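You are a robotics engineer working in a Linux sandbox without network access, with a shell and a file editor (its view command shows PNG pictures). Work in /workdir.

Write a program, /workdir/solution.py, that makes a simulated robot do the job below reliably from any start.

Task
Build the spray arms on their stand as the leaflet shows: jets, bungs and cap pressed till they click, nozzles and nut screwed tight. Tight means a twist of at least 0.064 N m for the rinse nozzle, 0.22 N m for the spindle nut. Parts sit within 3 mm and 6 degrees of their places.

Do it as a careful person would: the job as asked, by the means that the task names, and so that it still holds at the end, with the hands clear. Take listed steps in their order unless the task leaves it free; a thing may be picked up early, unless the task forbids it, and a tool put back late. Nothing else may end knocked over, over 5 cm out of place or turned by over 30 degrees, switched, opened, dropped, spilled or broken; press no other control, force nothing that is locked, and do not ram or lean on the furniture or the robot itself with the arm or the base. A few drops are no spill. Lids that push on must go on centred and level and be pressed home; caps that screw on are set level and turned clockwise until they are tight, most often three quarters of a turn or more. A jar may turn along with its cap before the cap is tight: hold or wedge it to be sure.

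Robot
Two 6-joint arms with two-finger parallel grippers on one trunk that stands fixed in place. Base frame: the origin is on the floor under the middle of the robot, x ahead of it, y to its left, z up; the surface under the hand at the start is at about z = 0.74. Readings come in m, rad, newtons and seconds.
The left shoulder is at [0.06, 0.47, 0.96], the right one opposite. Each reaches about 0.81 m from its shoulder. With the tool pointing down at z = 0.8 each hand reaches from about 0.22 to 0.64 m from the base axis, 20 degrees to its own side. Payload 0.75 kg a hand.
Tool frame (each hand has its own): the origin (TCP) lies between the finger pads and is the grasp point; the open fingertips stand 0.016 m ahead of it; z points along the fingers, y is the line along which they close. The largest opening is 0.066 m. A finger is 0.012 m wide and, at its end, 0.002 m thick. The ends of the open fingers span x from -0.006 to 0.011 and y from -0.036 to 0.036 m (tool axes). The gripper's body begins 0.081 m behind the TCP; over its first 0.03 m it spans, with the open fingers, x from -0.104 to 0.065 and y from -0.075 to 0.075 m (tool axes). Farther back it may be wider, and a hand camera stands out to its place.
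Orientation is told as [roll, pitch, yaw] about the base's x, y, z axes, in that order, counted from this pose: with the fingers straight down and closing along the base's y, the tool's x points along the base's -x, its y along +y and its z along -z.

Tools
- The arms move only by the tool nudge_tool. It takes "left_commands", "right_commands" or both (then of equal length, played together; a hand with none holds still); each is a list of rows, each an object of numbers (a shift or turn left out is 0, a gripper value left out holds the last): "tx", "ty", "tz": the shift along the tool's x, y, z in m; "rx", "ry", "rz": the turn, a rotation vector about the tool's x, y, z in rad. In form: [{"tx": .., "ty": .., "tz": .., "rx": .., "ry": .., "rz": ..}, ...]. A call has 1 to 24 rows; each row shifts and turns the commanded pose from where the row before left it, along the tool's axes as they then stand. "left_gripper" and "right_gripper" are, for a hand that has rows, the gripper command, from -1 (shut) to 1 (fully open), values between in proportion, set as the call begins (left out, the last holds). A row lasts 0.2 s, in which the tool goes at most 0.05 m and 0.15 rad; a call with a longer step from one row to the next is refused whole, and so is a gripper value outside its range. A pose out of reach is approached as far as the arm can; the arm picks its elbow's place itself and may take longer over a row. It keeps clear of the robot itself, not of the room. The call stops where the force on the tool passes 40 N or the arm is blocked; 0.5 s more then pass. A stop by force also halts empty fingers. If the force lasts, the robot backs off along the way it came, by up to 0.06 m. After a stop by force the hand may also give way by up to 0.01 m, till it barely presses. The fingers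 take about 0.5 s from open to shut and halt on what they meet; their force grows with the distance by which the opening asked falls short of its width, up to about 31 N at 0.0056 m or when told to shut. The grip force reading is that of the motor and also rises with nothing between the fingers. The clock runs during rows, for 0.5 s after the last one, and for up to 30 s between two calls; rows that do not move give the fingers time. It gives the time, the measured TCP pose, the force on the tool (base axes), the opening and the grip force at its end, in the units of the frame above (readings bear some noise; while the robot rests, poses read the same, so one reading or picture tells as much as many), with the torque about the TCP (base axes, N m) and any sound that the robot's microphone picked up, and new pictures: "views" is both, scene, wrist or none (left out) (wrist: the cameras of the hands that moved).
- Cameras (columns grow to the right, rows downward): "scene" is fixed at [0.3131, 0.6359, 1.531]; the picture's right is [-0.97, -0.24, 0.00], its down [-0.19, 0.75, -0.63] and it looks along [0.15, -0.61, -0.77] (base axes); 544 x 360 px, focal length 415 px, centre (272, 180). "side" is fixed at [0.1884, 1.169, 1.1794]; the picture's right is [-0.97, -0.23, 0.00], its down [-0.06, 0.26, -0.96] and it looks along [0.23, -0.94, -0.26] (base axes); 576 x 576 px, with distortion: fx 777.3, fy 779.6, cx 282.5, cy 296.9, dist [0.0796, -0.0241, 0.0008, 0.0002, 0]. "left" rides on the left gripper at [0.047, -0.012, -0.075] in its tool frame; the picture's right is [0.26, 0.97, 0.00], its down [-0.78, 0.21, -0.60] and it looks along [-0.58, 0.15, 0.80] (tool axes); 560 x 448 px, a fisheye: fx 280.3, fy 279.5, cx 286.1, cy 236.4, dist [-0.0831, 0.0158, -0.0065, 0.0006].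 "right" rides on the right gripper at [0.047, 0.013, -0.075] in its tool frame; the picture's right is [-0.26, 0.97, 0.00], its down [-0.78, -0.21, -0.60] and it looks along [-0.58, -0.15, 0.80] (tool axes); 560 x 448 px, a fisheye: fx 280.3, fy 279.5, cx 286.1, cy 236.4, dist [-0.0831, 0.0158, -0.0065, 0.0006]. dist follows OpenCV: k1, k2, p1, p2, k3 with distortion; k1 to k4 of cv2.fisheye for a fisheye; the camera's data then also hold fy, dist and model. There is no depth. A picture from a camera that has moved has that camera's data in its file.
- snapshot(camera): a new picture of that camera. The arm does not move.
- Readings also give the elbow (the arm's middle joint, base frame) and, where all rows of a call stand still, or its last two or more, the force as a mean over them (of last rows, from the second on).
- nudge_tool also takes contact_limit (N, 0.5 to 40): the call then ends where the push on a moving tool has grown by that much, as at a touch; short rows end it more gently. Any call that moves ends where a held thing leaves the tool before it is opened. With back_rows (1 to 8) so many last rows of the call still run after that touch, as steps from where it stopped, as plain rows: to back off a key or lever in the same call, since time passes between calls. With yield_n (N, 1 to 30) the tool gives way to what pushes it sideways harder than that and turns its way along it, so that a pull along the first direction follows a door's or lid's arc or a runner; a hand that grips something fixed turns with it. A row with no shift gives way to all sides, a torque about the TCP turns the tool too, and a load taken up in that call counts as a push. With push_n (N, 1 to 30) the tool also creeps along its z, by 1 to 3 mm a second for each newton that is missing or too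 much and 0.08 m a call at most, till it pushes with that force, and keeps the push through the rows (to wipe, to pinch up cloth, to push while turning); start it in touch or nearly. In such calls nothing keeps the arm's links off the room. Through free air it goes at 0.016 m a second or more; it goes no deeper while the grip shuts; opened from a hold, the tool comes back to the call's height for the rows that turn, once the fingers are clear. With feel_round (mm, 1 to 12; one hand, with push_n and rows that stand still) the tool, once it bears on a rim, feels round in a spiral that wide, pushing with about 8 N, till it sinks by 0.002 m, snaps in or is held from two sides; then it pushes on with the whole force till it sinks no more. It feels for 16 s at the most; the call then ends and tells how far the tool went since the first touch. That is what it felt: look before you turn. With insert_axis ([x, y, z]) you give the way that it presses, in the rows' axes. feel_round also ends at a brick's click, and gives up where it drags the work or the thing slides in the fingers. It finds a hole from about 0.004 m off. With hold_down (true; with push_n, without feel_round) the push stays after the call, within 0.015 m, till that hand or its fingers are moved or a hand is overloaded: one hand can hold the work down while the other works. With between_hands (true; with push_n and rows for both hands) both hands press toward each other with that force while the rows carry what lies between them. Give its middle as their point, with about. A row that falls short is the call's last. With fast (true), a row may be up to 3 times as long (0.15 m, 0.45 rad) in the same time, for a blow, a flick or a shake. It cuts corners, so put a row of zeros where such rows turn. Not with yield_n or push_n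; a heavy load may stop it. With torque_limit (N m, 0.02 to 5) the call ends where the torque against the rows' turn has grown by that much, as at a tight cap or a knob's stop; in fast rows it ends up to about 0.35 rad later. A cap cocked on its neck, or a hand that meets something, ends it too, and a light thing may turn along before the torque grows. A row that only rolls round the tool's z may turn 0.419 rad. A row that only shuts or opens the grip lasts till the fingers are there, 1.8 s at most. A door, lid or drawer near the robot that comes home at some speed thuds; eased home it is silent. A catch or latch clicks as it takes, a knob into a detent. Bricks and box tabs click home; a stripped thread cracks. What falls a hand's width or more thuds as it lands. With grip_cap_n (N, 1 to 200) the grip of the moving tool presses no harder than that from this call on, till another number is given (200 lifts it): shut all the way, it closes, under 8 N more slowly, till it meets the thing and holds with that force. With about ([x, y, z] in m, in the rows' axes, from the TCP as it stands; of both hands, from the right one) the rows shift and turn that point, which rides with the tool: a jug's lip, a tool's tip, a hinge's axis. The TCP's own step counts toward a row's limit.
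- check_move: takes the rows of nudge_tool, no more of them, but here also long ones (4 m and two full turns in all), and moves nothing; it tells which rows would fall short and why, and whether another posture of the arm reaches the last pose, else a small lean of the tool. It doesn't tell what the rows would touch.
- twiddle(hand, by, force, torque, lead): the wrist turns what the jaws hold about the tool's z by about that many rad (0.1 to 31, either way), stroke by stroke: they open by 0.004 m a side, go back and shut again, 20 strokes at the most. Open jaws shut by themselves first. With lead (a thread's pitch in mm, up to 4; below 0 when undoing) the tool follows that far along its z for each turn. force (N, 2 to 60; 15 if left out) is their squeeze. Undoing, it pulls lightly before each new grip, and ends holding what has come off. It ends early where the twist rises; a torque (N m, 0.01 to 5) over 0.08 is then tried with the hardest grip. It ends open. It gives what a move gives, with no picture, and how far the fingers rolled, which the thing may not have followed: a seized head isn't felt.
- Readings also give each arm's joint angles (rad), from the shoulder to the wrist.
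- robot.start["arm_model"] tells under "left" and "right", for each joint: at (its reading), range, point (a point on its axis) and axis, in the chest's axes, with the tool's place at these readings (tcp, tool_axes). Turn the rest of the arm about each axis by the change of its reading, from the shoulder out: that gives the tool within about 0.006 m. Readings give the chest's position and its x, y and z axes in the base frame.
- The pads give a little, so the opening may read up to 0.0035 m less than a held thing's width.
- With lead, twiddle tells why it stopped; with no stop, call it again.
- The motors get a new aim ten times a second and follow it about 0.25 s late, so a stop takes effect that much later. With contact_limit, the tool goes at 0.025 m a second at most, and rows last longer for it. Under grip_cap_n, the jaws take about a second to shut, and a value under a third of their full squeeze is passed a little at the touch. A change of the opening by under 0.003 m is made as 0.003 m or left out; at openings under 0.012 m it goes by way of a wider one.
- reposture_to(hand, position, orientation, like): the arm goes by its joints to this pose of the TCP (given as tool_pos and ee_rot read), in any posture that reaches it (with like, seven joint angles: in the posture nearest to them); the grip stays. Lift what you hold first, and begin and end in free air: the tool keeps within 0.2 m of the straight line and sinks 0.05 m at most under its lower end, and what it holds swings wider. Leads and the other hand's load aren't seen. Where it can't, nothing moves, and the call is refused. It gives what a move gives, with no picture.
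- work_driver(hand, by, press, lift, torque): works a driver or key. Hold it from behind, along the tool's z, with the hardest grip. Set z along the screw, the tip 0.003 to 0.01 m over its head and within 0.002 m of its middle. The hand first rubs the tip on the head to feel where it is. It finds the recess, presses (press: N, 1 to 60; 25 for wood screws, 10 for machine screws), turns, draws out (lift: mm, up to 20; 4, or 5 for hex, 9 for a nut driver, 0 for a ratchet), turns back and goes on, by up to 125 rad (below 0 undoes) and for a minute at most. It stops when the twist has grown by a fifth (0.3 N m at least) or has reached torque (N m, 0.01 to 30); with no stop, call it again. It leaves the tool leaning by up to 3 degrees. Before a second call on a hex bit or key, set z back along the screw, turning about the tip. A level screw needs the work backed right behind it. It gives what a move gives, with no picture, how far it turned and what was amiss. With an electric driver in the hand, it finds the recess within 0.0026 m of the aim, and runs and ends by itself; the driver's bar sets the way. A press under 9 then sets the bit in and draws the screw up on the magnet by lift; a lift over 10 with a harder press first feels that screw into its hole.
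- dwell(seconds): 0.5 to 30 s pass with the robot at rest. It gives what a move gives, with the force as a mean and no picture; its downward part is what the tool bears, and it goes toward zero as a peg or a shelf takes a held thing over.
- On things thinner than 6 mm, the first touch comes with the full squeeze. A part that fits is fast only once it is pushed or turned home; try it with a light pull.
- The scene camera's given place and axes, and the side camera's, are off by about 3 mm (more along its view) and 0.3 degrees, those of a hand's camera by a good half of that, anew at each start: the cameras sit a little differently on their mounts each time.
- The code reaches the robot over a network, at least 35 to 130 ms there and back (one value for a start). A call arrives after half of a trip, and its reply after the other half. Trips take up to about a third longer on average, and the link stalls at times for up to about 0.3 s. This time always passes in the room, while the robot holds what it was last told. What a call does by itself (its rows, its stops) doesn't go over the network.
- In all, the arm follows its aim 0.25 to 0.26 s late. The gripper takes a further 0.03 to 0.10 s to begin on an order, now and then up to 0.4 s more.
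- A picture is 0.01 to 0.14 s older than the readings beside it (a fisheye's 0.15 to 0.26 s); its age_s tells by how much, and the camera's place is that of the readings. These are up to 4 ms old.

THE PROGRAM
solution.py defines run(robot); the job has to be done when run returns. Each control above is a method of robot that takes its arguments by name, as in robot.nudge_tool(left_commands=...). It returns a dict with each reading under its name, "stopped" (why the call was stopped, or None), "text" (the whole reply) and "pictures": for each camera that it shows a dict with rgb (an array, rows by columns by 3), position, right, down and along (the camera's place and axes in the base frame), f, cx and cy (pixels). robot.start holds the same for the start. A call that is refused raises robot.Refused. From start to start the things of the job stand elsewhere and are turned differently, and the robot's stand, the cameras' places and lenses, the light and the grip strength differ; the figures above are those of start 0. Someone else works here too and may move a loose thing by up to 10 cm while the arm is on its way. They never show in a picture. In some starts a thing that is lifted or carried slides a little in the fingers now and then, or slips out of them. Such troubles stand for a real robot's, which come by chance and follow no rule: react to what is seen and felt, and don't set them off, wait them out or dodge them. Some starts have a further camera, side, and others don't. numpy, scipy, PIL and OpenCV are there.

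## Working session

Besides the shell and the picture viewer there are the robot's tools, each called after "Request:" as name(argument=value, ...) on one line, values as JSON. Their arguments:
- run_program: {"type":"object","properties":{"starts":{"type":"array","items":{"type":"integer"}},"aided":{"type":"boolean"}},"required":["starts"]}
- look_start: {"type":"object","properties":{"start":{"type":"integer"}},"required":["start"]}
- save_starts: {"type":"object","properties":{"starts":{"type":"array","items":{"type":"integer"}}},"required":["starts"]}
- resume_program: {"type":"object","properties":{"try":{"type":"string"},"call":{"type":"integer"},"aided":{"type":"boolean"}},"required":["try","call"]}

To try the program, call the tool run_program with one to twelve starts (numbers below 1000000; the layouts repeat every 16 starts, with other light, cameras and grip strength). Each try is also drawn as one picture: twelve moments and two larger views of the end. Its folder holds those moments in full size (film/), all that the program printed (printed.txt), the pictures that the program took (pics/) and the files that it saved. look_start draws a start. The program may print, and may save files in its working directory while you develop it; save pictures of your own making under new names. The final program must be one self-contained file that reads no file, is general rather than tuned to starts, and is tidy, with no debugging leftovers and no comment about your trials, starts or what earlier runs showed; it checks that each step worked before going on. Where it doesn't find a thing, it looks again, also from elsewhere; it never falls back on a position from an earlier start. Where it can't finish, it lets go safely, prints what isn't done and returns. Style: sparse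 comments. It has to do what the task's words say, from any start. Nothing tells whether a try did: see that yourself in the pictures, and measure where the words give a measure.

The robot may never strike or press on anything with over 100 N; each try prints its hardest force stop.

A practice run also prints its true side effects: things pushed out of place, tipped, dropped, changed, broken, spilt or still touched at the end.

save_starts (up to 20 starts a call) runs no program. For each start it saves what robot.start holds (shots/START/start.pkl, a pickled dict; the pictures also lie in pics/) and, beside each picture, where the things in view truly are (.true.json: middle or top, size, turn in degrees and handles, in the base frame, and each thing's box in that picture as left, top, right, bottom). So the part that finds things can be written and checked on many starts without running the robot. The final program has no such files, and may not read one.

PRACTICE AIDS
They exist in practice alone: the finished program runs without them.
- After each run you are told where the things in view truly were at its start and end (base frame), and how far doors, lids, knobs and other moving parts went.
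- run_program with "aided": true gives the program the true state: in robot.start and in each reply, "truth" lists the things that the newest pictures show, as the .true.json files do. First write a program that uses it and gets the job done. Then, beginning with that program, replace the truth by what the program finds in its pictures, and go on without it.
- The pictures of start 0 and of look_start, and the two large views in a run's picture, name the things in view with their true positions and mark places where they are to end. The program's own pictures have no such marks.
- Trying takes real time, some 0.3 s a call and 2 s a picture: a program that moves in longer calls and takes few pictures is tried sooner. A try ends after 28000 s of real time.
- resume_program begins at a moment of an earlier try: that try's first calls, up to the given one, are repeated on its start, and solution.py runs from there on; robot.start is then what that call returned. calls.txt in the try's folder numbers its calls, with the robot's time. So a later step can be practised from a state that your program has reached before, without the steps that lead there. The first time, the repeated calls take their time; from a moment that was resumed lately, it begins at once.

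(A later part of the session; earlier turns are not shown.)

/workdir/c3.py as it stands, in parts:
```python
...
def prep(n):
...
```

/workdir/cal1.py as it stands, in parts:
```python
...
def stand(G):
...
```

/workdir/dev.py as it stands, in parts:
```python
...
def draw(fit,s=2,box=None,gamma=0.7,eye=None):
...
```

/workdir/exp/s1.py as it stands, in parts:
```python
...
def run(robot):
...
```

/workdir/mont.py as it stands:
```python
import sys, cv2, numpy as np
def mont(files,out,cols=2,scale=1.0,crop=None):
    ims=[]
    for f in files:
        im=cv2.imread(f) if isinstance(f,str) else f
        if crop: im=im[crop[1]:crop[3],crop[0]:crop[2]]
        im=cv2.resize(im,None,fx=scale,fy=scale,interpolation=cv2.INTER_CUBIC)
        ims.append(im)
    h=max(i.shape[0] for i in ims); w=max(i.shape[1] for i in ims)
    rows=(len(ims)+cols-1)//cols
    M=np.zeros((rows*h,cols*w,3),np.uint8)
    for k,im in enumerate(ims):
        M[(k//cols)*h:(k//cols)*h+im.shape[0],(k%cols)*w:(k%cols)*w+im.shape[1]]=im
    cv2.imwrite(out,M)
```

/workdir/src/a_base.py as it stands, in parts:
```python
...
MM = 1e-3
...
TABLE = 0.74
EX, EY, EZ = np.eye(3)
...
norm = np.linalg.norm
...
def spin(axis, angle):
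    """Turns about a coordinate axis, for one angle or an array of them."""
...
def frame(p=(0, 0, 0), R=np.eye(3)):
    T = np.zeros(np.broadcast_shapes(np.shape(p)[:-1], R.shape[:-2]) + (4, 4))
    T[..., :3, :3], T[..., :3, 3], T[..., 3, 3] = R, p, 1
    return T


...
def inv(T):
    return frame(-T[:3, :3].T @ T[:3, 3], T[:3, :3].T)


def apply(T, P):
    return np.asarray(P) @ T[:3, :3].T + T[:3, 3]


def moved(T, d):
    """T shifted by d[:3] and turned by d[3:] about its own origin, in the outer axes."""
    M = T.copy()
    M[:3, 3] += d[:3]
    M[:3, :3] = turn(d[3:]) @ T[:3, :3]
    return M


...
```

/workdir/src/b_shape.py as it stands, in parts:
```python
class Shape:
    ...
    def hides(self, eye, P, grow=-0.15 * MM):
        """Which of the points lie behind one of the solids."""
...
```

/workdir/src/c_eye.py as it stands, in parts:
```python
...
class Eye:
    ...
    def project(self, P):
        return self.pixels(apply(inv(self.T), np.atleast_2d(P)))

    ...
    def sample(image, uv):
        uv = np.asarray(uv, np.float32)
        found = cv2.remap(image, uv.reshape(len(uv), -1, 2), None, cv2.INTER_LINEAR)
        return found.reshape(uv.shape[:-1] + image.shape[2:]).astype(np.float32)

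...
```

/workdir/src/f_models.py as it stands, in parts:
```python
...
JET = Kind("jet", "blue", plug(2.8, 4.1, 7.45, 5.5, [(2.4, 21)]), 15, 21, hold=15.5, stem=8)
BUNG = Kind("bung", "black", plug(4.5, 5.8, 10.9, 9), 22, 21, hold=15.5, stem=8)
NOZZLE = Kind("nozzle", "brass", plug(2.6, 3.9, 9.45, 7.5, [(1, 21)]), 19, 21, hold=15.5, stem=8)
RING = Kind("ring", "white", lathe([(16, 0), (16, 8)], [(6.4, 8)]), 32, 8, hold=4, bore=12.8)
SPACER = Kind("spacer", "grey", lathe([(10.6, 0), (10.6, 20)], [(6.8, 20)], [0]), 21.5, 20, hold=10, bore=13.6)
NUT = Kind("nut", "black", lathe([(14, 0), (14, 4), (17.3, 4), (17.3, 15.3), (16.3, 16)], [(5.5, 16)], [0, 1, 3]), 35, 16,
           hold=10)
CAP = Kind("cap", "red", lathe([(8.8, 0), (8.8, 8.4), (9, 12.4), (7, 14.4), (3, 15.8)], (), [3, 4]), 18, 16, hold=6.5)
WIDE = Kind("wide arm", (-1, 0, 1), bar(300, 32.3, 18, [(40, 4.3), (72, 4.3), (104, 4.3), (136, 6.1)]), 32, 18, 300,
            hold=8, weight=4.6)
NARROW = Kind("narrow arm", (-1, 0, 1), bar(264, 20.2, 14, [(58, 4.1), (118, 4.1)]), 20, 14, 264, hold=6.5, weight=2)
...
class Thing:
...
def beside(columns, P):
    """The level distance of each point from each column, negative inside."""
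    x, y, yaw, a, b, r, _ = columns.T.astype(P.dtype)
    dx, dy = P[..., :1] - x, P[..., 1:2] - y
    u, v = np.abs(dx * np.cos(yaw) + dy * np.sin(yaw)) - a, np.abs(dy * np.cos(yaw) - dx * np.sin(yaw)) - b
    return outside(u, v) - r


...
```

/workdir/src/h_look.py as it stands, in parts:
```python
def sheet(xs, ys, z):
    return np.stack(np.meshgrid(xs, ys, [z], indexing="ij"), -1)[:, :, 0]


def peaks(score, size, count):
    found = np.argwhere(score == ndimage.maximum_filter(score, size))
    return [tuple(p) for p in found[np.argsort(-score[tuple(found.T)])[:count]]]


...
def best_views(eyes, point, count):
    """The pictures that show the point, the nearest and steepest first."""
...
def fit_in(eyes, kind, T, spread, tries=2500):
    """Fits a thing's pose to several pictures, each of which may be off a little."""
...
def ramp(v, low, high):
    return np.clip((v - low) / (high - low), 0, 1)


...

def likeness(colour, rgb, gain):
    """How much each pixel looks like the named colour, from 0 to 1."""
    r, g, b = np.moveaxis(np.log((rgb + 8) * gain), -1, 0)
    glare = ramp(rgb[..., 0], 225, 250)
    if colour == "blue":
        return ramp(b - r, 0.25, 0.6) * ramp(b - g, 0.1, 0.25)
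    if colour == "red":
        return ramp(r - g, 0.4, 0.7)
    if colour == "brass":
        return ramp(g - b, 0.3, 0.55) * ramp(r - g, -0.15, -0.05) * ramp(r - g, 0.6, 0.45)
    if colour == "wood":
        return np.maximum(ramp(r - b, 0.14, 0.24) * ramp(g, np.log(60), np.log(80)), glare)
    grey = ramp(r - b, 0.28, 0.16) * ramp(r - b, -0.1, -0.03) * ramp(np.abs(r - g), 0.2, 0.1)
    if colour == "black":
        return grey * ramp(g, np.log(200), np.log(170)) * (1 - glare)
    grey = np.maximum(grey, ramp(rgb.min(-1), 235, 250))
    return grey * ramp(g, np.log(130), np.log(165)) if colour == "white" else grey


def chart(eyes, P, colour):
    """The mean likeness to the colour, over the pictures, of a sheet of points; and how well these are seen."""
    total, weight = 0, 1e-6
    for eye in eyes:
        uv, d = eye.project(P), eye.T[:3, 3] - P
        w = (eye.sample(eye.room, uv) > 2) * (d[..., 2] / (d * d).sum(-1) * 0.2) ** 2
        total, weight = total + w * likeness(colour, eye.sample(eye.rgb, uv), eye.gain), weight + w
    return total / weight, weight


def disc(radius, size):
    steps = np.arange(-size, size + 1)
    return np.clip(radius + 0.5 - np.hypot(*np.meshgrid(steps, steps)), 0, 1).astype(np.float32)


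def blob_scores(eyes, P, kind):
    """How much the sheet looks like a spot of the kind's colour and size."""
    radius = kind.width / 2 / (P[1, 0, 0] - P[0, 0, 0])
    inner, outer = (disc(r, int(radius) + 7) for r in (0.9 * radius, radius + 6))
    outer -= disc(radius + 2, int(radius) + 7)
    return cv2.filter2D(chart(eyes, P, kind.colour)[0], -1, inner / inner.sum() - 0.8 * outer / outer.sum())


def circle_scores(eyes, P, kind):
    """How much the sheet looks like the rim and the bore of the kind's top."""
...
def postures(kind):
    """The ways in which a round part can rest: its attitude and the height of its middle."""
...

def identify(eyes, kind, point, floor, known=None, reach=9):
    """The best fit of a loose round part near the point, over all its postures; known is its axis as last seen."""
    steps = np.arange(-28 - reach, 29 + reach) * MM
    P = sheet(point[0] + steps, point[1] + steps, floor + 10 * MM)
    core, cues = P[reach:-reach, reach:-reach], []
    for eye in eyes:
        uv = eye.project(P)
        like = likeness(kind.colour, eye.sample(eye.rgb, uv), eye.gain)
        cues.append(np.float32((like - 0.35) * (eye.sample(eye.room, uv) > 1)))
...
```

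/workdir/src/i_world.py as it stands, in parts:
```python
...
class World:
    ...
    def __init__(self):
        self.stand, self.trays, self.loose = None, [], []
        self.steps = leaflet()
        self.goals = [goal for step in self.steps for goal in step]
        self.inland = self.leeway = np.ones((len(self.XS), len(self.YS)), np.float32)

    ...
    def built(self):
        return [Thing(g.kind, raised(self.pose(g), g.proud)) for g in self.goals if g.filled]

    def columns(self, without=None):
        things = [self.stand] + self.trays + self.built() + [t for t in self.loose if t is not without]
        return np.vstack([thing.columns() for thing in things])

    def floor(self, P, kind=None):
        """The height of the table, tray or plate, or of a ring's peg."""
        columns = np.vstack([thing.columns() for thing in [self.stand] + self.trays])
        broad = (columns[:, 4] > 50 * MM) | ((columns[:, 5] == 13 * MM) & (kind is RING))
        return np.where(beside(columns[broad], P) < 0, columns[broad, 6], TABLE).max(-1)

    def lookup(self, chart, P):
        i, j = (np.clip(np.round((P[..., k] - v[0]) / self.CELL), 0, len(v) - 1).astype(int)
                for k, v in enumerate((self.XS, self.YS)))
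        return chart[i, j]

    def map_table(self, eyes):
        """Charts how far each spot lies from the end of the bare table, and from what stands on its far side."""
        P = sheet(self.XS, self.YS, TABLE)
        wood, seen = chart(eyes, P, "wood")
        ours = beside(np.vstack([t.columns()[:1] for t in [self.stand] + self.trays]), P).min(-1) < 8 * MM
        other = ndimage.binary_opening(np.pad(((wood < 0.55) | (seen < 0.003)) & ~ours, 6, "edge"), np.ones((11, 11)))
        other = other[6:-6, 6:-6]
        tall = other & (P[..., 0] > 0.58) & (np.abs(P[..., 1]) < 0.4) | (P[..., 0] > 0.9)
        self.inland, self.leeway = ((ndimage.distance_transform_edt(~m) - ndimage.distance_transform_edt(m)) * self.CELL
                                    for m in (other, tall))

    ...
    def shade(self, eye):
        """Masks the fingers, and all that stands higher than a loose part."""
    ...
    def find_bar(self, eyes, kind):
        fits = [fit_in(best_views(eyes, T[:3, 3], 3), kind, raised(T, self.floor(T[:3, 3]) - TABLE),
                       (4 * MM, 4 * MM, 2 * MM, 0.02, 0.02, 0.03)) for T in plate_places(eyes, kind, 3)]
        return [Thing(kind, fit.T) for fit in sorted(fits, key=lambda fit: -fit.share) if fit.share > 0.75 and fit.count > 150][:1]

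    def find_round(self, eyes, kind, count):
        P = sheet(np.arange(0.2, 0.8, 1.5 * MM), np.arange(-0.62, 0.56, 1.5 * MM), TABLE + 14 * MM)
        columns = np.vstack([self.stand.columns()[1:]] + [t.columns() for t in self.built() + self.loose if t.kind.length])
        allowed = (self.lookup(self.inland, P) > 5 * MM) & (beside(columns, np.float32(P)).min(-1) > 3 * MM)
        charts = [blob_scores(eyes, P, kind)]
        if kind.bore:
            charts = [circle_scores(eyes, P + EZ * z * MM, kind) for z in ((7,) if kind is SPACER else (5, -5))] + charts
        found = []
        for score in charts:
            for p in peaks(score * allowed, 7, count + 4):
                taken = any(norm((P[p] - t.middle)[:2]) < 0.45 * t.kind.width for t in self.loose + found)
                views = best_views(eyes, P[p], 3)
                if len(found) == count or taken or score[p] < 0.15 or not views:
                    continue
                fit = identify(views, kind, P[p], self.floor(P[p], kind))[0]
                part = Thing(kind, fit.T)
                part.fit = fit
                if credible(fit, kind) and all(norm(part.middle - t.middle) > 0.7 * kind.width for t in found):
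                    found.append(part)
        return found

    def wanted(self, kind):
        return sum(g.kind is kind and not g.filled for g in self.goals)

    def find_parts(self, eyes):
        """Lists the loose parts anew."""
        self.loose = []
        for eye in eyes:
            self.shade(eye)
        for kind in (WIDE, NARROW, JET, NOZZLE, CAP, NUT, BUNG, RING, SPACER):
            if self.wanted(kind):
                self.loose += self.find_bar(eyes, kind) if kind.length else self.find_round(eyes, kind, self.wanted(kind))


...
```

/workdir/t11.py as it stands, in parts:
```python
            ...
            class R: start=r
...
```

View /workdir/v/a.png

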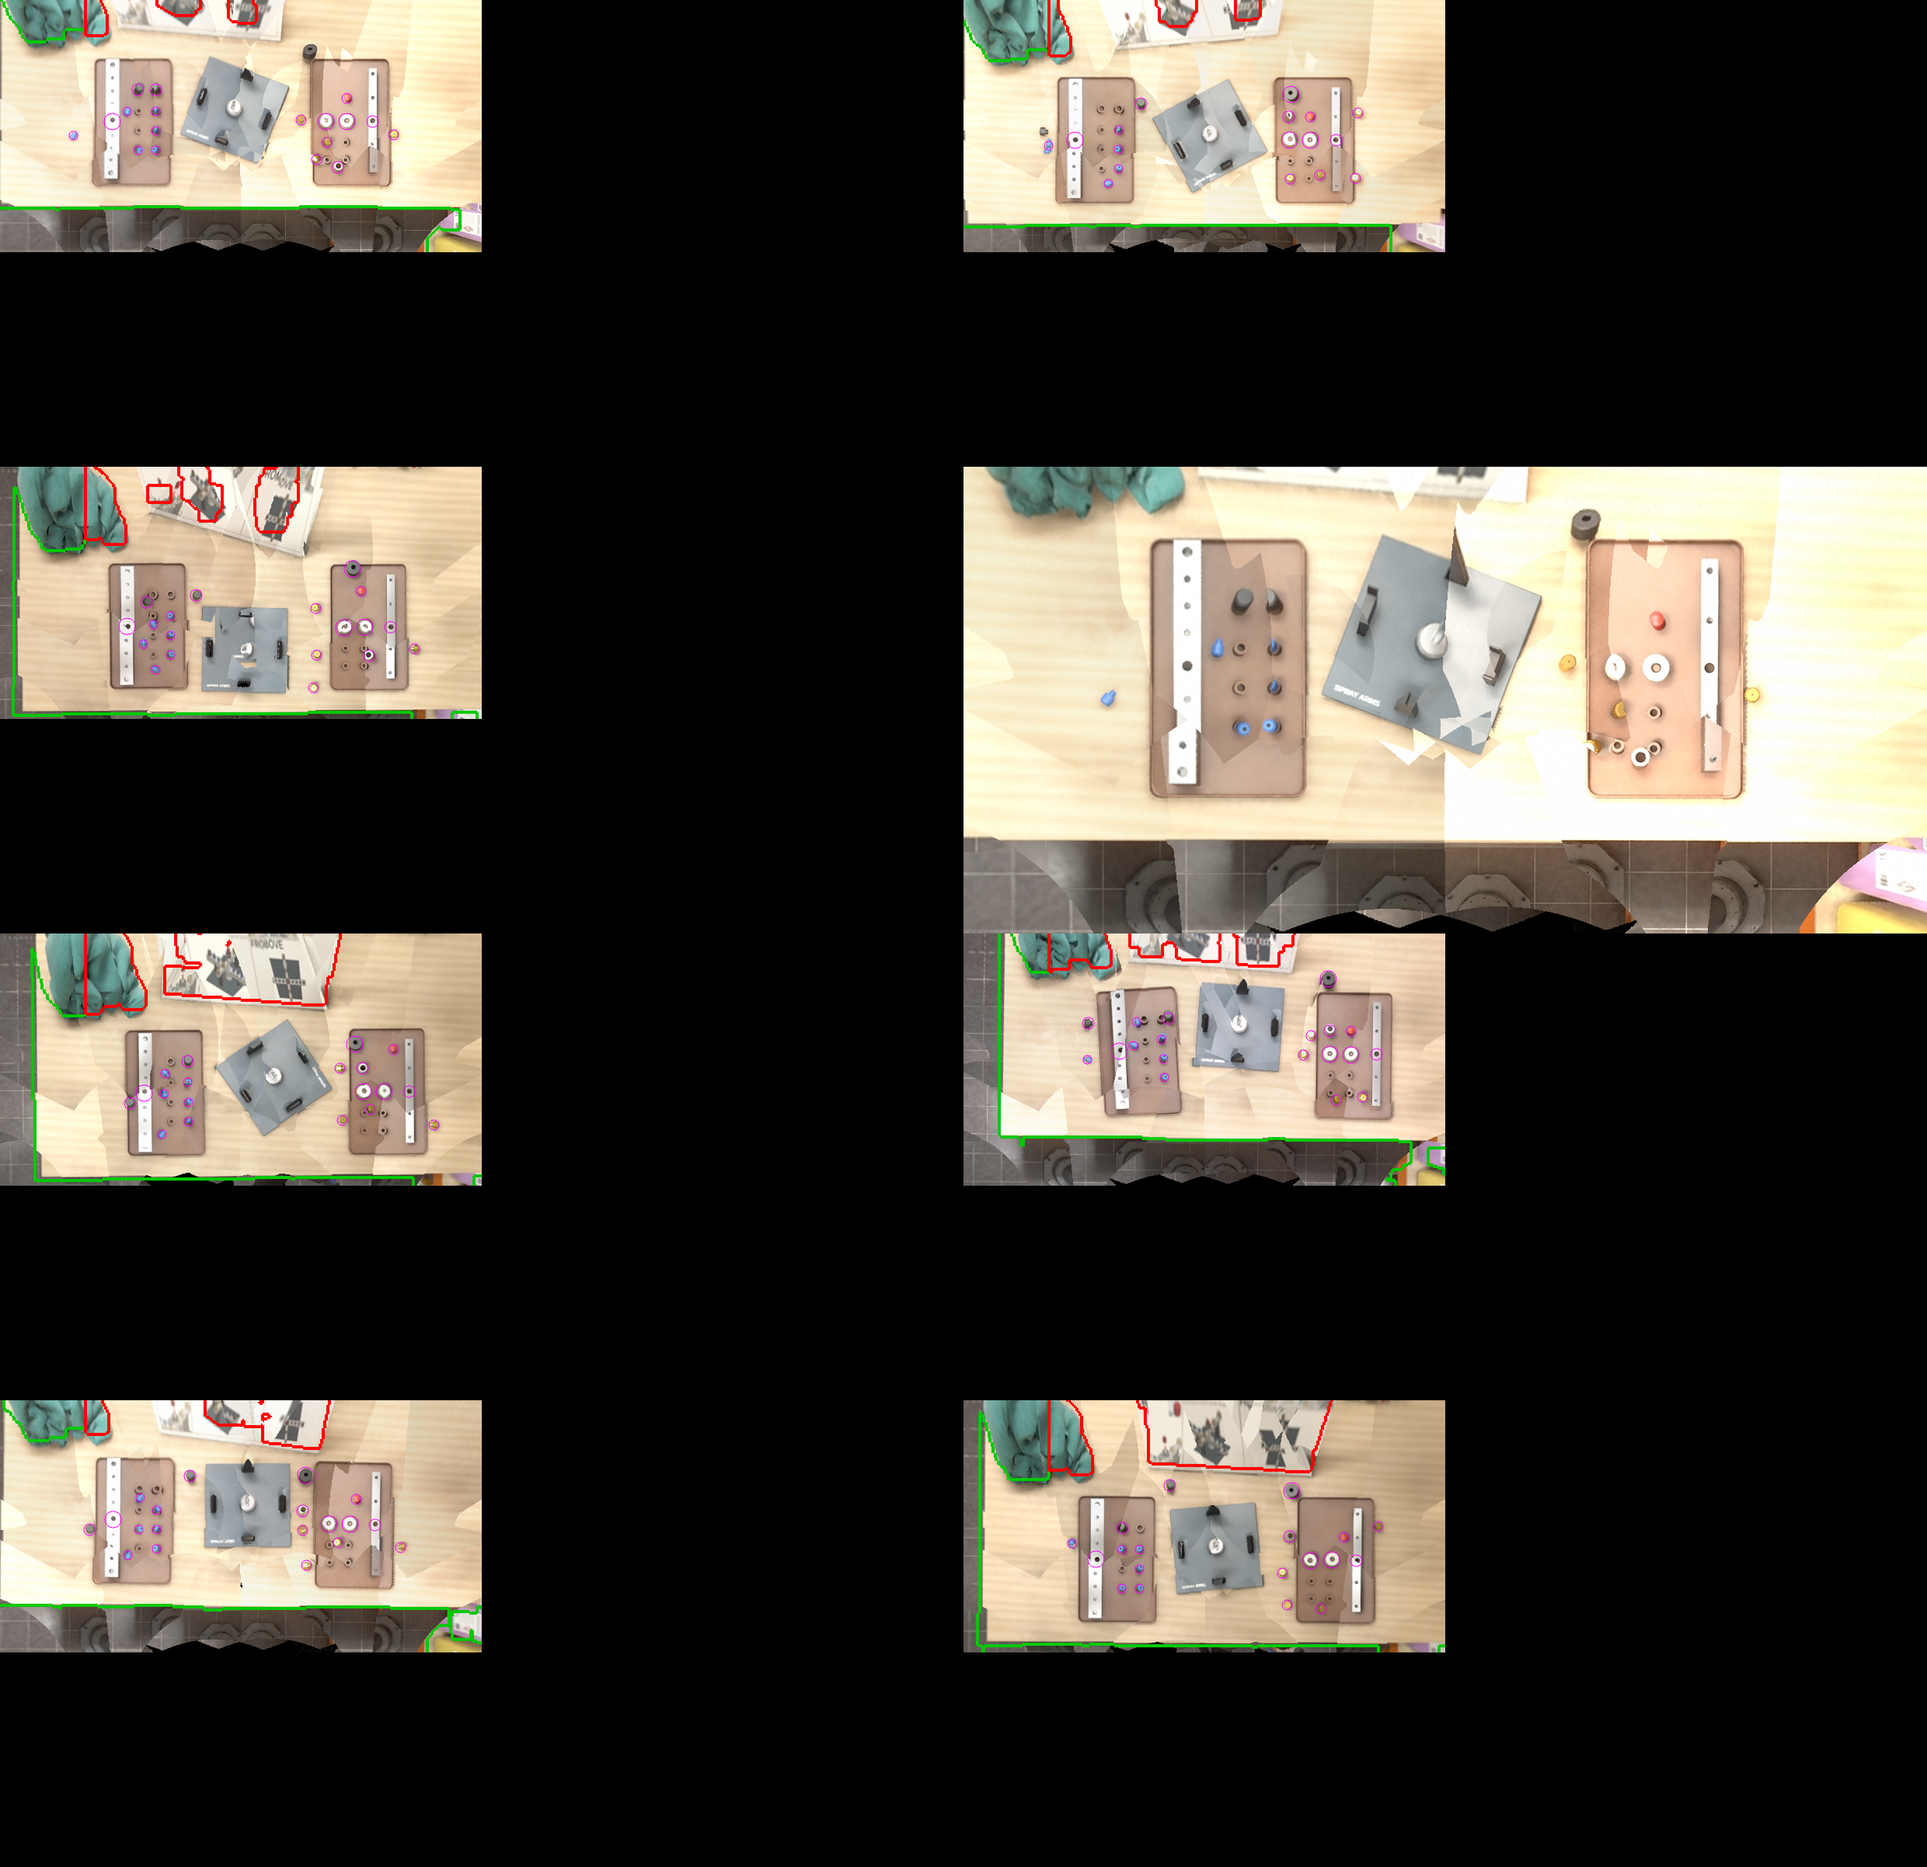

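```bash
cd /workdir && tail -2 v/a.txt; cat > c4.py <<'E'
from c3 import *
import cProfile
ims=[]
for n,kind,p in((1,NUT,(.715,-.175,.754)),(6,BUNG,(.511,.413,.754)),(6,JET,(.461,.405,.754)),(6,JET,(.483,.40,.754))):
    arms,eyes,w,tr=prep(n); p=np.array(p)
    for e in eyes: w.shade(e)
    P=sheet(p[0]+np.arange(-40,41)*.0015,p[1]+np.arange(-40,41)*.0015,.754); S=blob_scores(eyes,P,kind); S[:30]=S[51:]=0; S[:,:30]=S[:,51:]=0; k=peaks(S,7,1)[0]
    E=best_views(eyes,P[k],3); F=identify(E,kind,P[k],w.floor(P[k])); print(n,kind.name,S[k],P[k],[(round(f.share,2),round(f.cover,2),round(f.T[2,2],1)) for f in F])
    ims+=[draw(F[0],230,eye=e) for e in E]
mont(ims,'v/a.png',6,1)
w.map_table(eyes); cProfile.run('w.find_parts(eyes)','v/prof')
import pstats; pstats.Stats('v/prof').sort_stats('cumtime').print_stats(22)
E
python3 c4.py | cut -c1-150
```

```text
7 40s 19 wid: nar: jet:86/7,83/6,83/6,86/6,85/7,86/6t89 noz:80/9?,73/5?,78/7,87/4 cap:82/9? nut:79/4? bun:84/1,80/3 rin:84/7,88/7 spa:75/0
17 36s 19 wid: nar: jet:85/7t92,83/6,85/6,92/6,86/6,83/2t91 noz:89/5,92/6?,81/3?,68/8t88? cap:84/4? nut:92/1t14? bun:86/3,86/4 rin:88/5,91/5 spa:81/1
1 nut 0.5918449593352026 [ 0.721 -0.176  0.754] [(0.94, np.float32(0.08), np.float64(1.0)), (0.65, np.float32(0.08), np.float64(-1.0))]
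6 bung 0.5928958319571643 [0.511 0.414 0.754] [(0.71, np.float32(0.01), np.float64(0.0)), (0.68, np.float32(-0.03), np.float64(-1.0)), (0.63, np.float
6 jet 0.7288815892758959 [0.461 0.404 0.754] [(0.8, np.float32(0.76), np.float64(-0.0)), (0.67, np.float32(0.79), np.float64(0.1)), (0.51, np.float32(
6 jet 0.718857014773081 [0.478 0.4   0.754] [(0.7, np.float32(0.8), np.float64(0.0)), (0.66, np.float32(0.74), np.float64(0.1)), (0.59, np.float32(0.6
Fri Dec 25 01:10:15 2026    v/prof

         2525463 function calls in 47.548 seconds

   Ordered by: cumulative time
   List reduced from 292 to 22 due to restriction <22>

   ncalls  tottime  percall  cumtime  percall filename:lineno(function)
        1    0.000    0.000   47.548   47.548 {built-in method builtins.exec}
        1    0.000    0.000   47.547   47.547 <string>:1(<module>)
        1    0.004    0.004   47.547   47.547 /workdir/src/i_world.py:153(find_parts)
        7    0.063    0.009   42.404    6.058 /workdir/src/i_world.py:129(find_round)
       23    0.193    0.008   19.464    0.846 /workdir/src/h_look.py:138(identify)
      110    0.008    0.000   18.785    0.171 /workdir/src/h_look.py:45(fit_in)
        7    0.016    0.002   12.925    1.846 /workdir/src/h_look.py:105(blob_scores)
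      110    6.382    0.058   12.512    0.114 /workdir/src/c_eye.py:141(search)
        7    1.613    0.230   12.284    1.755 /workdir/src/h_look.py:90(chart)
     1705    0.014    0.000    8.202    0.005 /workdir/src/c_eye.py:46(project)
    23209    5.625    0.000    6.996    0.000 /workdir/src/c_eye.py:35(pixels)
      110    0.289    0.003    6.217    0.057 /workdir/src/c_eye.py:175(refine)
        3    1.105    0.368    5.746    1.915 /workdir/src/h_look.py:113(circle_scores)
     1450    0.227    0.000    5.128    0.004 /workdir/src/c_eye.py:126(slopes)
        2    0.000    0.000    5.001    2.501 /workdir/src/i_world.py:124(find_bar)
    18450    0.059    0.000    4.535    0.000 /workdir/src/c_eye.py:123(pixels)
    19900    0.182    0.000    3.665    0.000 /workdir/src/h_look.py:52(<lambda>)
       36    2.165    0.060    3.461    0.096 /workdir/src/f_models.py:164(beside)
    20444    3.428    0.000    3.428    0.000 {method 'reduce' of 'numpy.ufunc' objects}
      737    3.027    0.004    3.027    0.004 {matchTemplate}
     1450    0.187    0.000    2.804    0.002 /workdir/src/c_eye.py:107(select)
      187    1.253    0.007    2.782    0.015 /workdir/src/h_look.py:71(likeness)
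```

View /workdir/v/a.png

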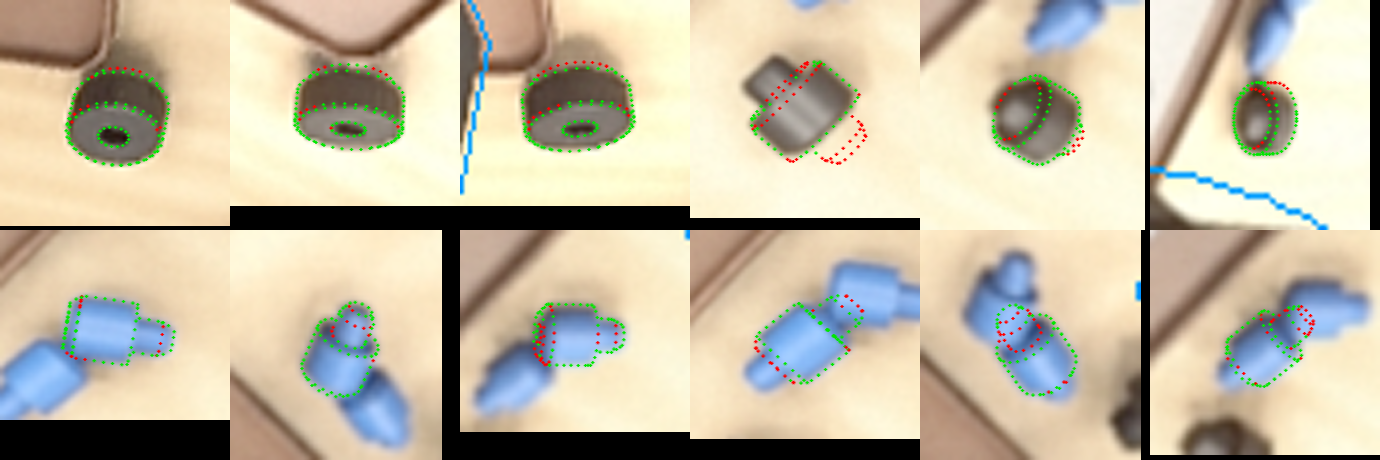

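```bash
cd /workdir && python3 - <<'E'
s=open('src/h_look.py').read()
a=s.index('def likeness'); b=s.index('def disc')
s=s[:a]+'''def likeness(colours, rgb, gain):
    """How much each pixel looks like each of the named colours, from 0 to 1."""
    r, g, b = (np.log((rgb[..., k] + 8) * gain[k]) for k in range(3))
    red, yellow, glare = r - g, g - b, ramp(rgb[..., 1], 228, 250)
    grey = ramp(r - b, 0.28, 0.16) * ramp(r - b, -0.1, -0.03) * ramp(np.abs(red), 0.2, 0.1)
    rules = {
        "blue": lambda: ramp(b - r, 0.25, 0.6) * ramp(yellow, -0.1, -0.25),
        "red": lambda: ramp(red, 0.4, 0.7),
        "brass": lambda: ramp(yellow, 0.3, 0.55) * ramp(red, -0.15, -0.05) * ramp(red, 0.6, 0.45),
        "black": lambda: (ramp(r - b, 0.42, 0.28) * ramp(r - b, -0.1, -0.03) * ramp(np.abs(red), 0.22, 0.14)
                          * ramp(g + r - b, 5.35, 5.15) * (1 - glare)),
        "grey": lambda: np.maximum(grey, glare * ramp(yellow, 0.15, 0.08)),
        "white": lambda: np.maximum(grey * ramp(g, 4.85, 5.1), glare * ramp(yellow, 0.15, 0.08)),
        "wood": lambda: np.maximum(ramp(yellow, 0.09, 0.16) * ramp(g, 4.1, 4.4), 0.8 * ramp(rgb[..., 1], 246, 252))}
    return [rules[colour]() for colour in colours]


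def weights(eye, P):
    """Where a sheet of points lies in the picture, and how well it is seen there."""
    uv, d = eye.project(P[::4, ::4]), eye.T[:3, 3] - P[::4, ::4]
    coarse = np.float32(np.dstack([uv, (0.2 * d[..., 2] / (d * d).sum(-1)) ** 2]))
    fine = cv2.warpAffine(coarse, np.eye(2, 3) * 4, P.shape[1::-1], borderMode=cv2.BORDER_REPLICATE)
    return fine[..., :2], fine[..., 2] * (eye.sample(eye.room, fine[..., :2]) > 3)


def chart(eyes, P, colours):
    """The likeness of a sheet of points to each colour, as a mean over the pictures, and how well they are seen."""
    total, weight = np.zeros((len(colours),) + P.shape[:2], np.float32), 1e-4
    for eye in eyes:
        uv, w = weights(eye, P)
        seen, weight = w > 0.003, weight + w * (w > 0.003)
        for layer, like in zip(total, likeness(colours, eye.sample(eye.rgb, uv)[seen], eye.gain)):
            layer[seen] += w[seen] * like
    return total / weight, weight


'''+s[b:]
s=s.replace('''def blob_scores(eyes, P, kind):
    """How much the sheet looks like a spot of the kind's colour and size."""
    radius = kind.width / 2 / (P[1, 0, 0] - P[0, 0, 0])
''','''def blob_scores(like, radius):
    """How much each cell of a chart looks like the middle of a spot of this radius."""
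''').replace("cv2.filter2D(chart(eyes, P, kind.colour)[0], -1,","cv2.filter2D(like, -1,")
s=s.replace('''        uv, d = eye.project(P), eye.T[:3, 3] - P
        gx, gy = np.gradient(eye.sample(eye.tone, uv).mean(2))
        w = (eye.sample(eye.room, uv) > 4) * (d[..., 2] / (d * d).sum(-1) * 0.2) ** 2
''','''        uv, w = weights(eye, P)
        gx, gy = np.gradient(eye.sample(eye.tone[..., 1], uv))
''')
a=s.index('def identify')
s=s[:a]+'''def silhouette(eye, kind, T, P):
    origin = apply(inv(T), eye.T[:3, 3])
    behind = 2 * apply(inv(T), P.reshape(-1, 3)) - origin
    return np.float32(kind.shape.hides(origin, np.float32(behind)).reshape(P.shape[:2]))


def identify(eyes, kind, point, floor, known=None):
    """The best fit of a loose round part near the point, over all its postures; known is its axis as last seen."""
    reach, cell = 8, 1.25 * MM
    steps = np.arange(-22 - reach, 23 + reach) * cell
    P = sheet(point[0] + steps, point[1] + steps, floor + 10 * MM)
    cues = []
    for eye in eyes:
        uv = eye.project(P)
        cues.append((likeness([kind.colour], eye.sample(eye.rgb, uv), eye.gain)[0] - 0.35) * (eye.sample(eye.room, uv) > 1))

    def guess(R, height):
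        T = frame((point[0], point[1], floor + height), R) @ inv(kind.middle)
        score = sum(cv2.matchTemplate(cue, silhouette(eye, kind, T, P[reach:-reach, reach:-reach]), cv2.TM_CCORR)
                    for eye, cue in zip(eyes, cues))
        shift = np.array(np.unravel_index(score.argmax(), score.shape)) - reach
        return score.max(), moved(T, np.r_[shift * cell * (not kind.bore or R[2, 2] < 0.5), 0, 0, 0, 0])

    def fitted(T):
        lean = (0.1, 0.1, 0.2) if abs(T[2, 2]) < 0.5 else (0.06, 0.06, 0.001)
        fit = fit_in(eyes, kind, T, (3 * MM if kind.bore else 2 * MM,) * 2 + (1.3 * MM,) + lean, 600)
        fit.cover = sum((cue * silhouette(eye, kind, fit.T, P)).sum() for eye, cue in zip(eyes, cues)) / full
        fit.score = fit.share + 0.4 * np.clip(fit.cover, -0.5, 1.5) - 0.12 * (T[2, 2] < 0.5 and not kind.stem)
        fit.score += 0.06 * (known is not None and known @ fit.T[:3, 2] > 0.8)
        return fit

    guesses = sorted((guess(*posture) for posture in postures(kind)), key=lambda g: -g[0])
    standing, lying = ([T for _, T in guesses if (abs(T[2, 2]) > 0.5) == up] for up in (True, False))
    full = 1 + 0.65 * sum((silhouette(eye, kind, standing[0], P) * (cue != 0)).sum() for eye, cue in zip(eyes, cues))
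    fits = [fitted(T) for T in standing + lying[:2]]
    if kind.stem:
        T, head = max(fits[2:], key=lambda fit: fit.score).T, frame(EZ * (kind.height + kind.stem) / 2)
        fits.append(fitted(T @ head @ frame(R=spin(0, np.pi)) @ inv(head)))
    return max(fits, key=lambda fit: fit.score)
'''
s=s.replace("return np.clip((v - low) / (high - low), 0, 1)","return np.clip((v - low) * (1 / (high - low)), 0, 1)")
open('src/h_look.py','w').write(s)
s=open('src/i_world.py').read()
s=s.replace('wood, seen = chart(eyes, P, "wood")','(wood,), seen = chart(eyes, P, ["wood"])')
a=s.index('    def find_round'); b=s.index('    def wanted')
s=s[:a]+'''    def find_round(self, eyes, kind, P, like, allowed):
        """As many parts of the kind as are wanted; the doubtful ones come last."""
        count, found = self.wanted(kind), []
        charts = [lambda z=z: circle_scores(eyes, P + EZ * z * MM, kind) for z in {SPACER: [7], RING: [5, -5]}.get(kind, [])]
        for score in (make() for make in charts + [lambda: blob_scores(like, kind.width / 2 / (P[1, 0, 0] - P[0, 0, 0]))]):
            for p in peaks(score * allowed, 7, count + 4):
                sure = [part for fit, part in found if credible(fit, kind)]
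                views = best_views(eyes, P[p], 3)
                if len(sure) == count:
                    return sure
                if score[p] < 0.15 or not views or any(
                        norm((P[p] - t.middle)[:2]) < 0.45 * t.kind.width for t in self.loose + sure + self.mistakes(kind)):
                    continue
                fit = identify(views, kind, P[p], self.floor(P[p], kind))
                part = Thing(kind, fit.T)
                if credible(fit, kind, 0.15) and all(norm(part.middle - t.middle) > 0.7 * kind.width for _, t in found):
                    part.fit = fit
                    found.append((fit, part))
        return [part for fit, part in sorted(found, key=lambda f: -f[0].score - credible(f[0], kind))][:count]

    def mistakes(self, kind):
        return [thing for thing in self.phantoms if thing.kind is kind]

'''+s[b:]
a=s.index('        for kind in (WIDE, NARROW, JET')
s=s[:a]+'''        for kind in (WIDE, NARROW):
            self.loose += self.find_bar(eyes, kind) if self.wanted(kind) else []
        P = sheet(np.arange(0.2, 0.8, 1.5 * MM), np.arange(-0.62, 0.56, 1.5 * MM), TABLE + 14 * MM)
        allowed = self.lookup(self.inland, P) > 5 * MM
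        for column in np.vstack([self.stand.columns()[1:]] + [t.columns() for t in self.built() + self.loose if t.kind.length]):
            allowed &= beside(column[None], np.float32(P))[..., 0] > 3 * MM
        kinds = [kind for kind in (JET, NOZZLE, CAP, NUT, BUNG, RING, SPACER) if self.wanted(kind)]
        for kind, like in zip(kinds, chart(eyes, P, [kind.colour for kind in kinds])[0]):
            self.loose += self.find_round(eyes, kind, P, like, allowed)


def credible(fit, kind, mercy=0.0):
    return fit.count > 25 and fit.share > 0.68 - mercy and fit.cover > (-0.4 if kind is SPACER else 0.15) - 2 * mercy
'''
s=s.replace("self.stand, self.trays, self.loose = None, [], []","self.stand, self.trays, self.loose, self.phantoms = None, [], [], []")
open('src/i_world.py','w').write(s)
E
sed -i "s/ \[(0.*//" c3.py; (python3 c3.py 0 1 2 3 4 5 6 7  > v/a.txt 2>&1 &) ; python3 c3.py 8 9 10 11 12 13 14 15 17; sleep 5; cat v/a.txt;  python3 -c "
from mont import mont
mont([f'v/o{n}.png' for n in (1,6,0,17,4,15,10,7,9)],'v/a.png',3,0.8)"
```

```text
8 22s 19 wid: nar: jet:79/7t91,87/9t90,91/6,91/5,87/5,89/1t178 noz:90/5,83/6t90,83/5t91?,89/5? cap:84/8? nut:98/5? bun:91/5,91/5 rin:93/6,94/6 spa:82/-1
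9 22s 19 wid: nar: jet:80/6t91,85/4,84/4,86/6,84/4,85/5t89 noz:80/6t90?,90/7?,95/3,90/6t178 cap:84/9? nut:89/7? bun:81/6,84/6 rin:86/7,92/7 spa:81/0
10 24s 19 wid: nar: jet:74/8t88,84/6,79/6,72/7t93,86/5,84/6 noz:88/9?,88/6,85/5t90,87/5t89? cap:81/8? nut:92/7? bun:81/4,86/4 rin:92/5,91/4 spa:80/0
11 22s 19 wid: nar: jet:86/8t90,81/7t90,88/6,85/7,88/6,87/5t90 noz:87/8,76/7,85/6?,86/5? cap:82/9? nut:88/7? bun:83/5t90,86/6 rin:89/6,83/7 spa:83/1
12 25s 19 wid: nar: jet:89/8t91,88/7,88/6,81/6t90,86/6,83/5t92 noz:92/9,90/8,80/6?,81/4? cap:85/9? nut:88/7? bun:86/6,59/6t174BAD90 rin:94/6,92/7 spa:87/-1
13 20s 19 wid: nar: jet:86/6,93/6,90/6,94/7,92/4t179,91/4t90 noz:85/8t178,89/9?,93/5,85/4? cap:84/9? nut:87/7? bun:88/5,89/4 rin:85/6,91/5 spa:79/-2
14 24s 19 wid: nar: jet:81/8t92,74/9t91,87/7,84/6,79/7,79/6 noz:79/9,84/9t179,90/6?,93/4? cap:82/8? nut:89/7? bun:83/6,78/7 rin:93/6,85/6 spa:87/1
15 24s 19 wid: nar: jet:86/6t90,80/6t93,91/6,90/5,90/5,88/6t91 noz:75/4?,83/5,90/6,89/2? cap:83/9? nut:92/6? bun:89/4t9,87/3t90 rin:87/6,94/7 spa:89/2
17 22s 19 wid: nar: jet:83/8t92,83/6,85/6,83/2t90,86/6,92/6 noz:88/5,91/6?,81/3?,81/3 cap:85/4? nut:93/4t14? bun:87/5,86/5 rin:88/6,91/6 spa:81/1
0 19s 19 wid: nar: jet:91/7t90,85/8t91,81/7t89,87/6,92/7,92/7 noz:93/9?,83/6t90,95/6?,91/7 cap:82/9? nut:96/7? bun:86/4,85/6 rin:92/6,96/6 spa:90/0
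1 22s 19 wid: nar: jet:78/8t91,72/1t89,77/6,77/6,77/5,83/6 noz:89/6,85/4?,91/6?,82/4 cap:84/6? nut:93/2t13? bun:81/5,81/5 rin:95/5,94/6 spa:92/1
2 24s 19 wid: nar: jet:81/8t90,90/7,93/6,86/6,95/6,81/5t90 noz:94/9?,88/7?,93/8t179,89/6t89 cap:85/9? nut:93/6? bun:88/4,85/6 rin:89/6,96/5 spa:91/0
3 22s 19 wid: nar: jet:73/7t94,80/6,82/6,85/5,80/6,83/6t91 noz:81/8t90?,91/6,87/4,78/6t90? cap:85/9? nut:95/5? bun:83/3,79/4 rin:90/7,94/6 spa:86/1
4 22s 19 wid: nar: jet:77/6t90,82/8t92,81/8t91,84/7,86/6,88/7 noz:88/9,75/5t92?,80/6t89?,81/4 cap:80/9? nut:83/7? bun:80/5,80/5 rin:90/6,93/6 spa:90/2
5 24s 19 wid: nar: jet:88/7t91,86/6,83/7t90,86/6,86/5,76/1t90 noz:77/8t91,87/5?,88/6?,84/6t89 cap:81/8? nut:81/7? bun:85/6,81/6 rin:87/6,87/6 spa:78/0
6 24s 18 wid: nar: jet:92/7t89,87/6,90/5,85/6,77/7t93 noz:87/4?,89/4,85/5,76/2? cap:80/6? nut:90/6? bun:85/5,90/2t88 rin:91/5,90/5 spa:82/0
7 24s 19 wid: nar: jet:86/7,83/6,85/6,86/6,85/7,86/6t90 noz:80/9?,75/5?,75/7,87/4 cap:81/8? nut:80/6? bun:83/3,81/5 rin:84/7,88/7 spa:74/0
```

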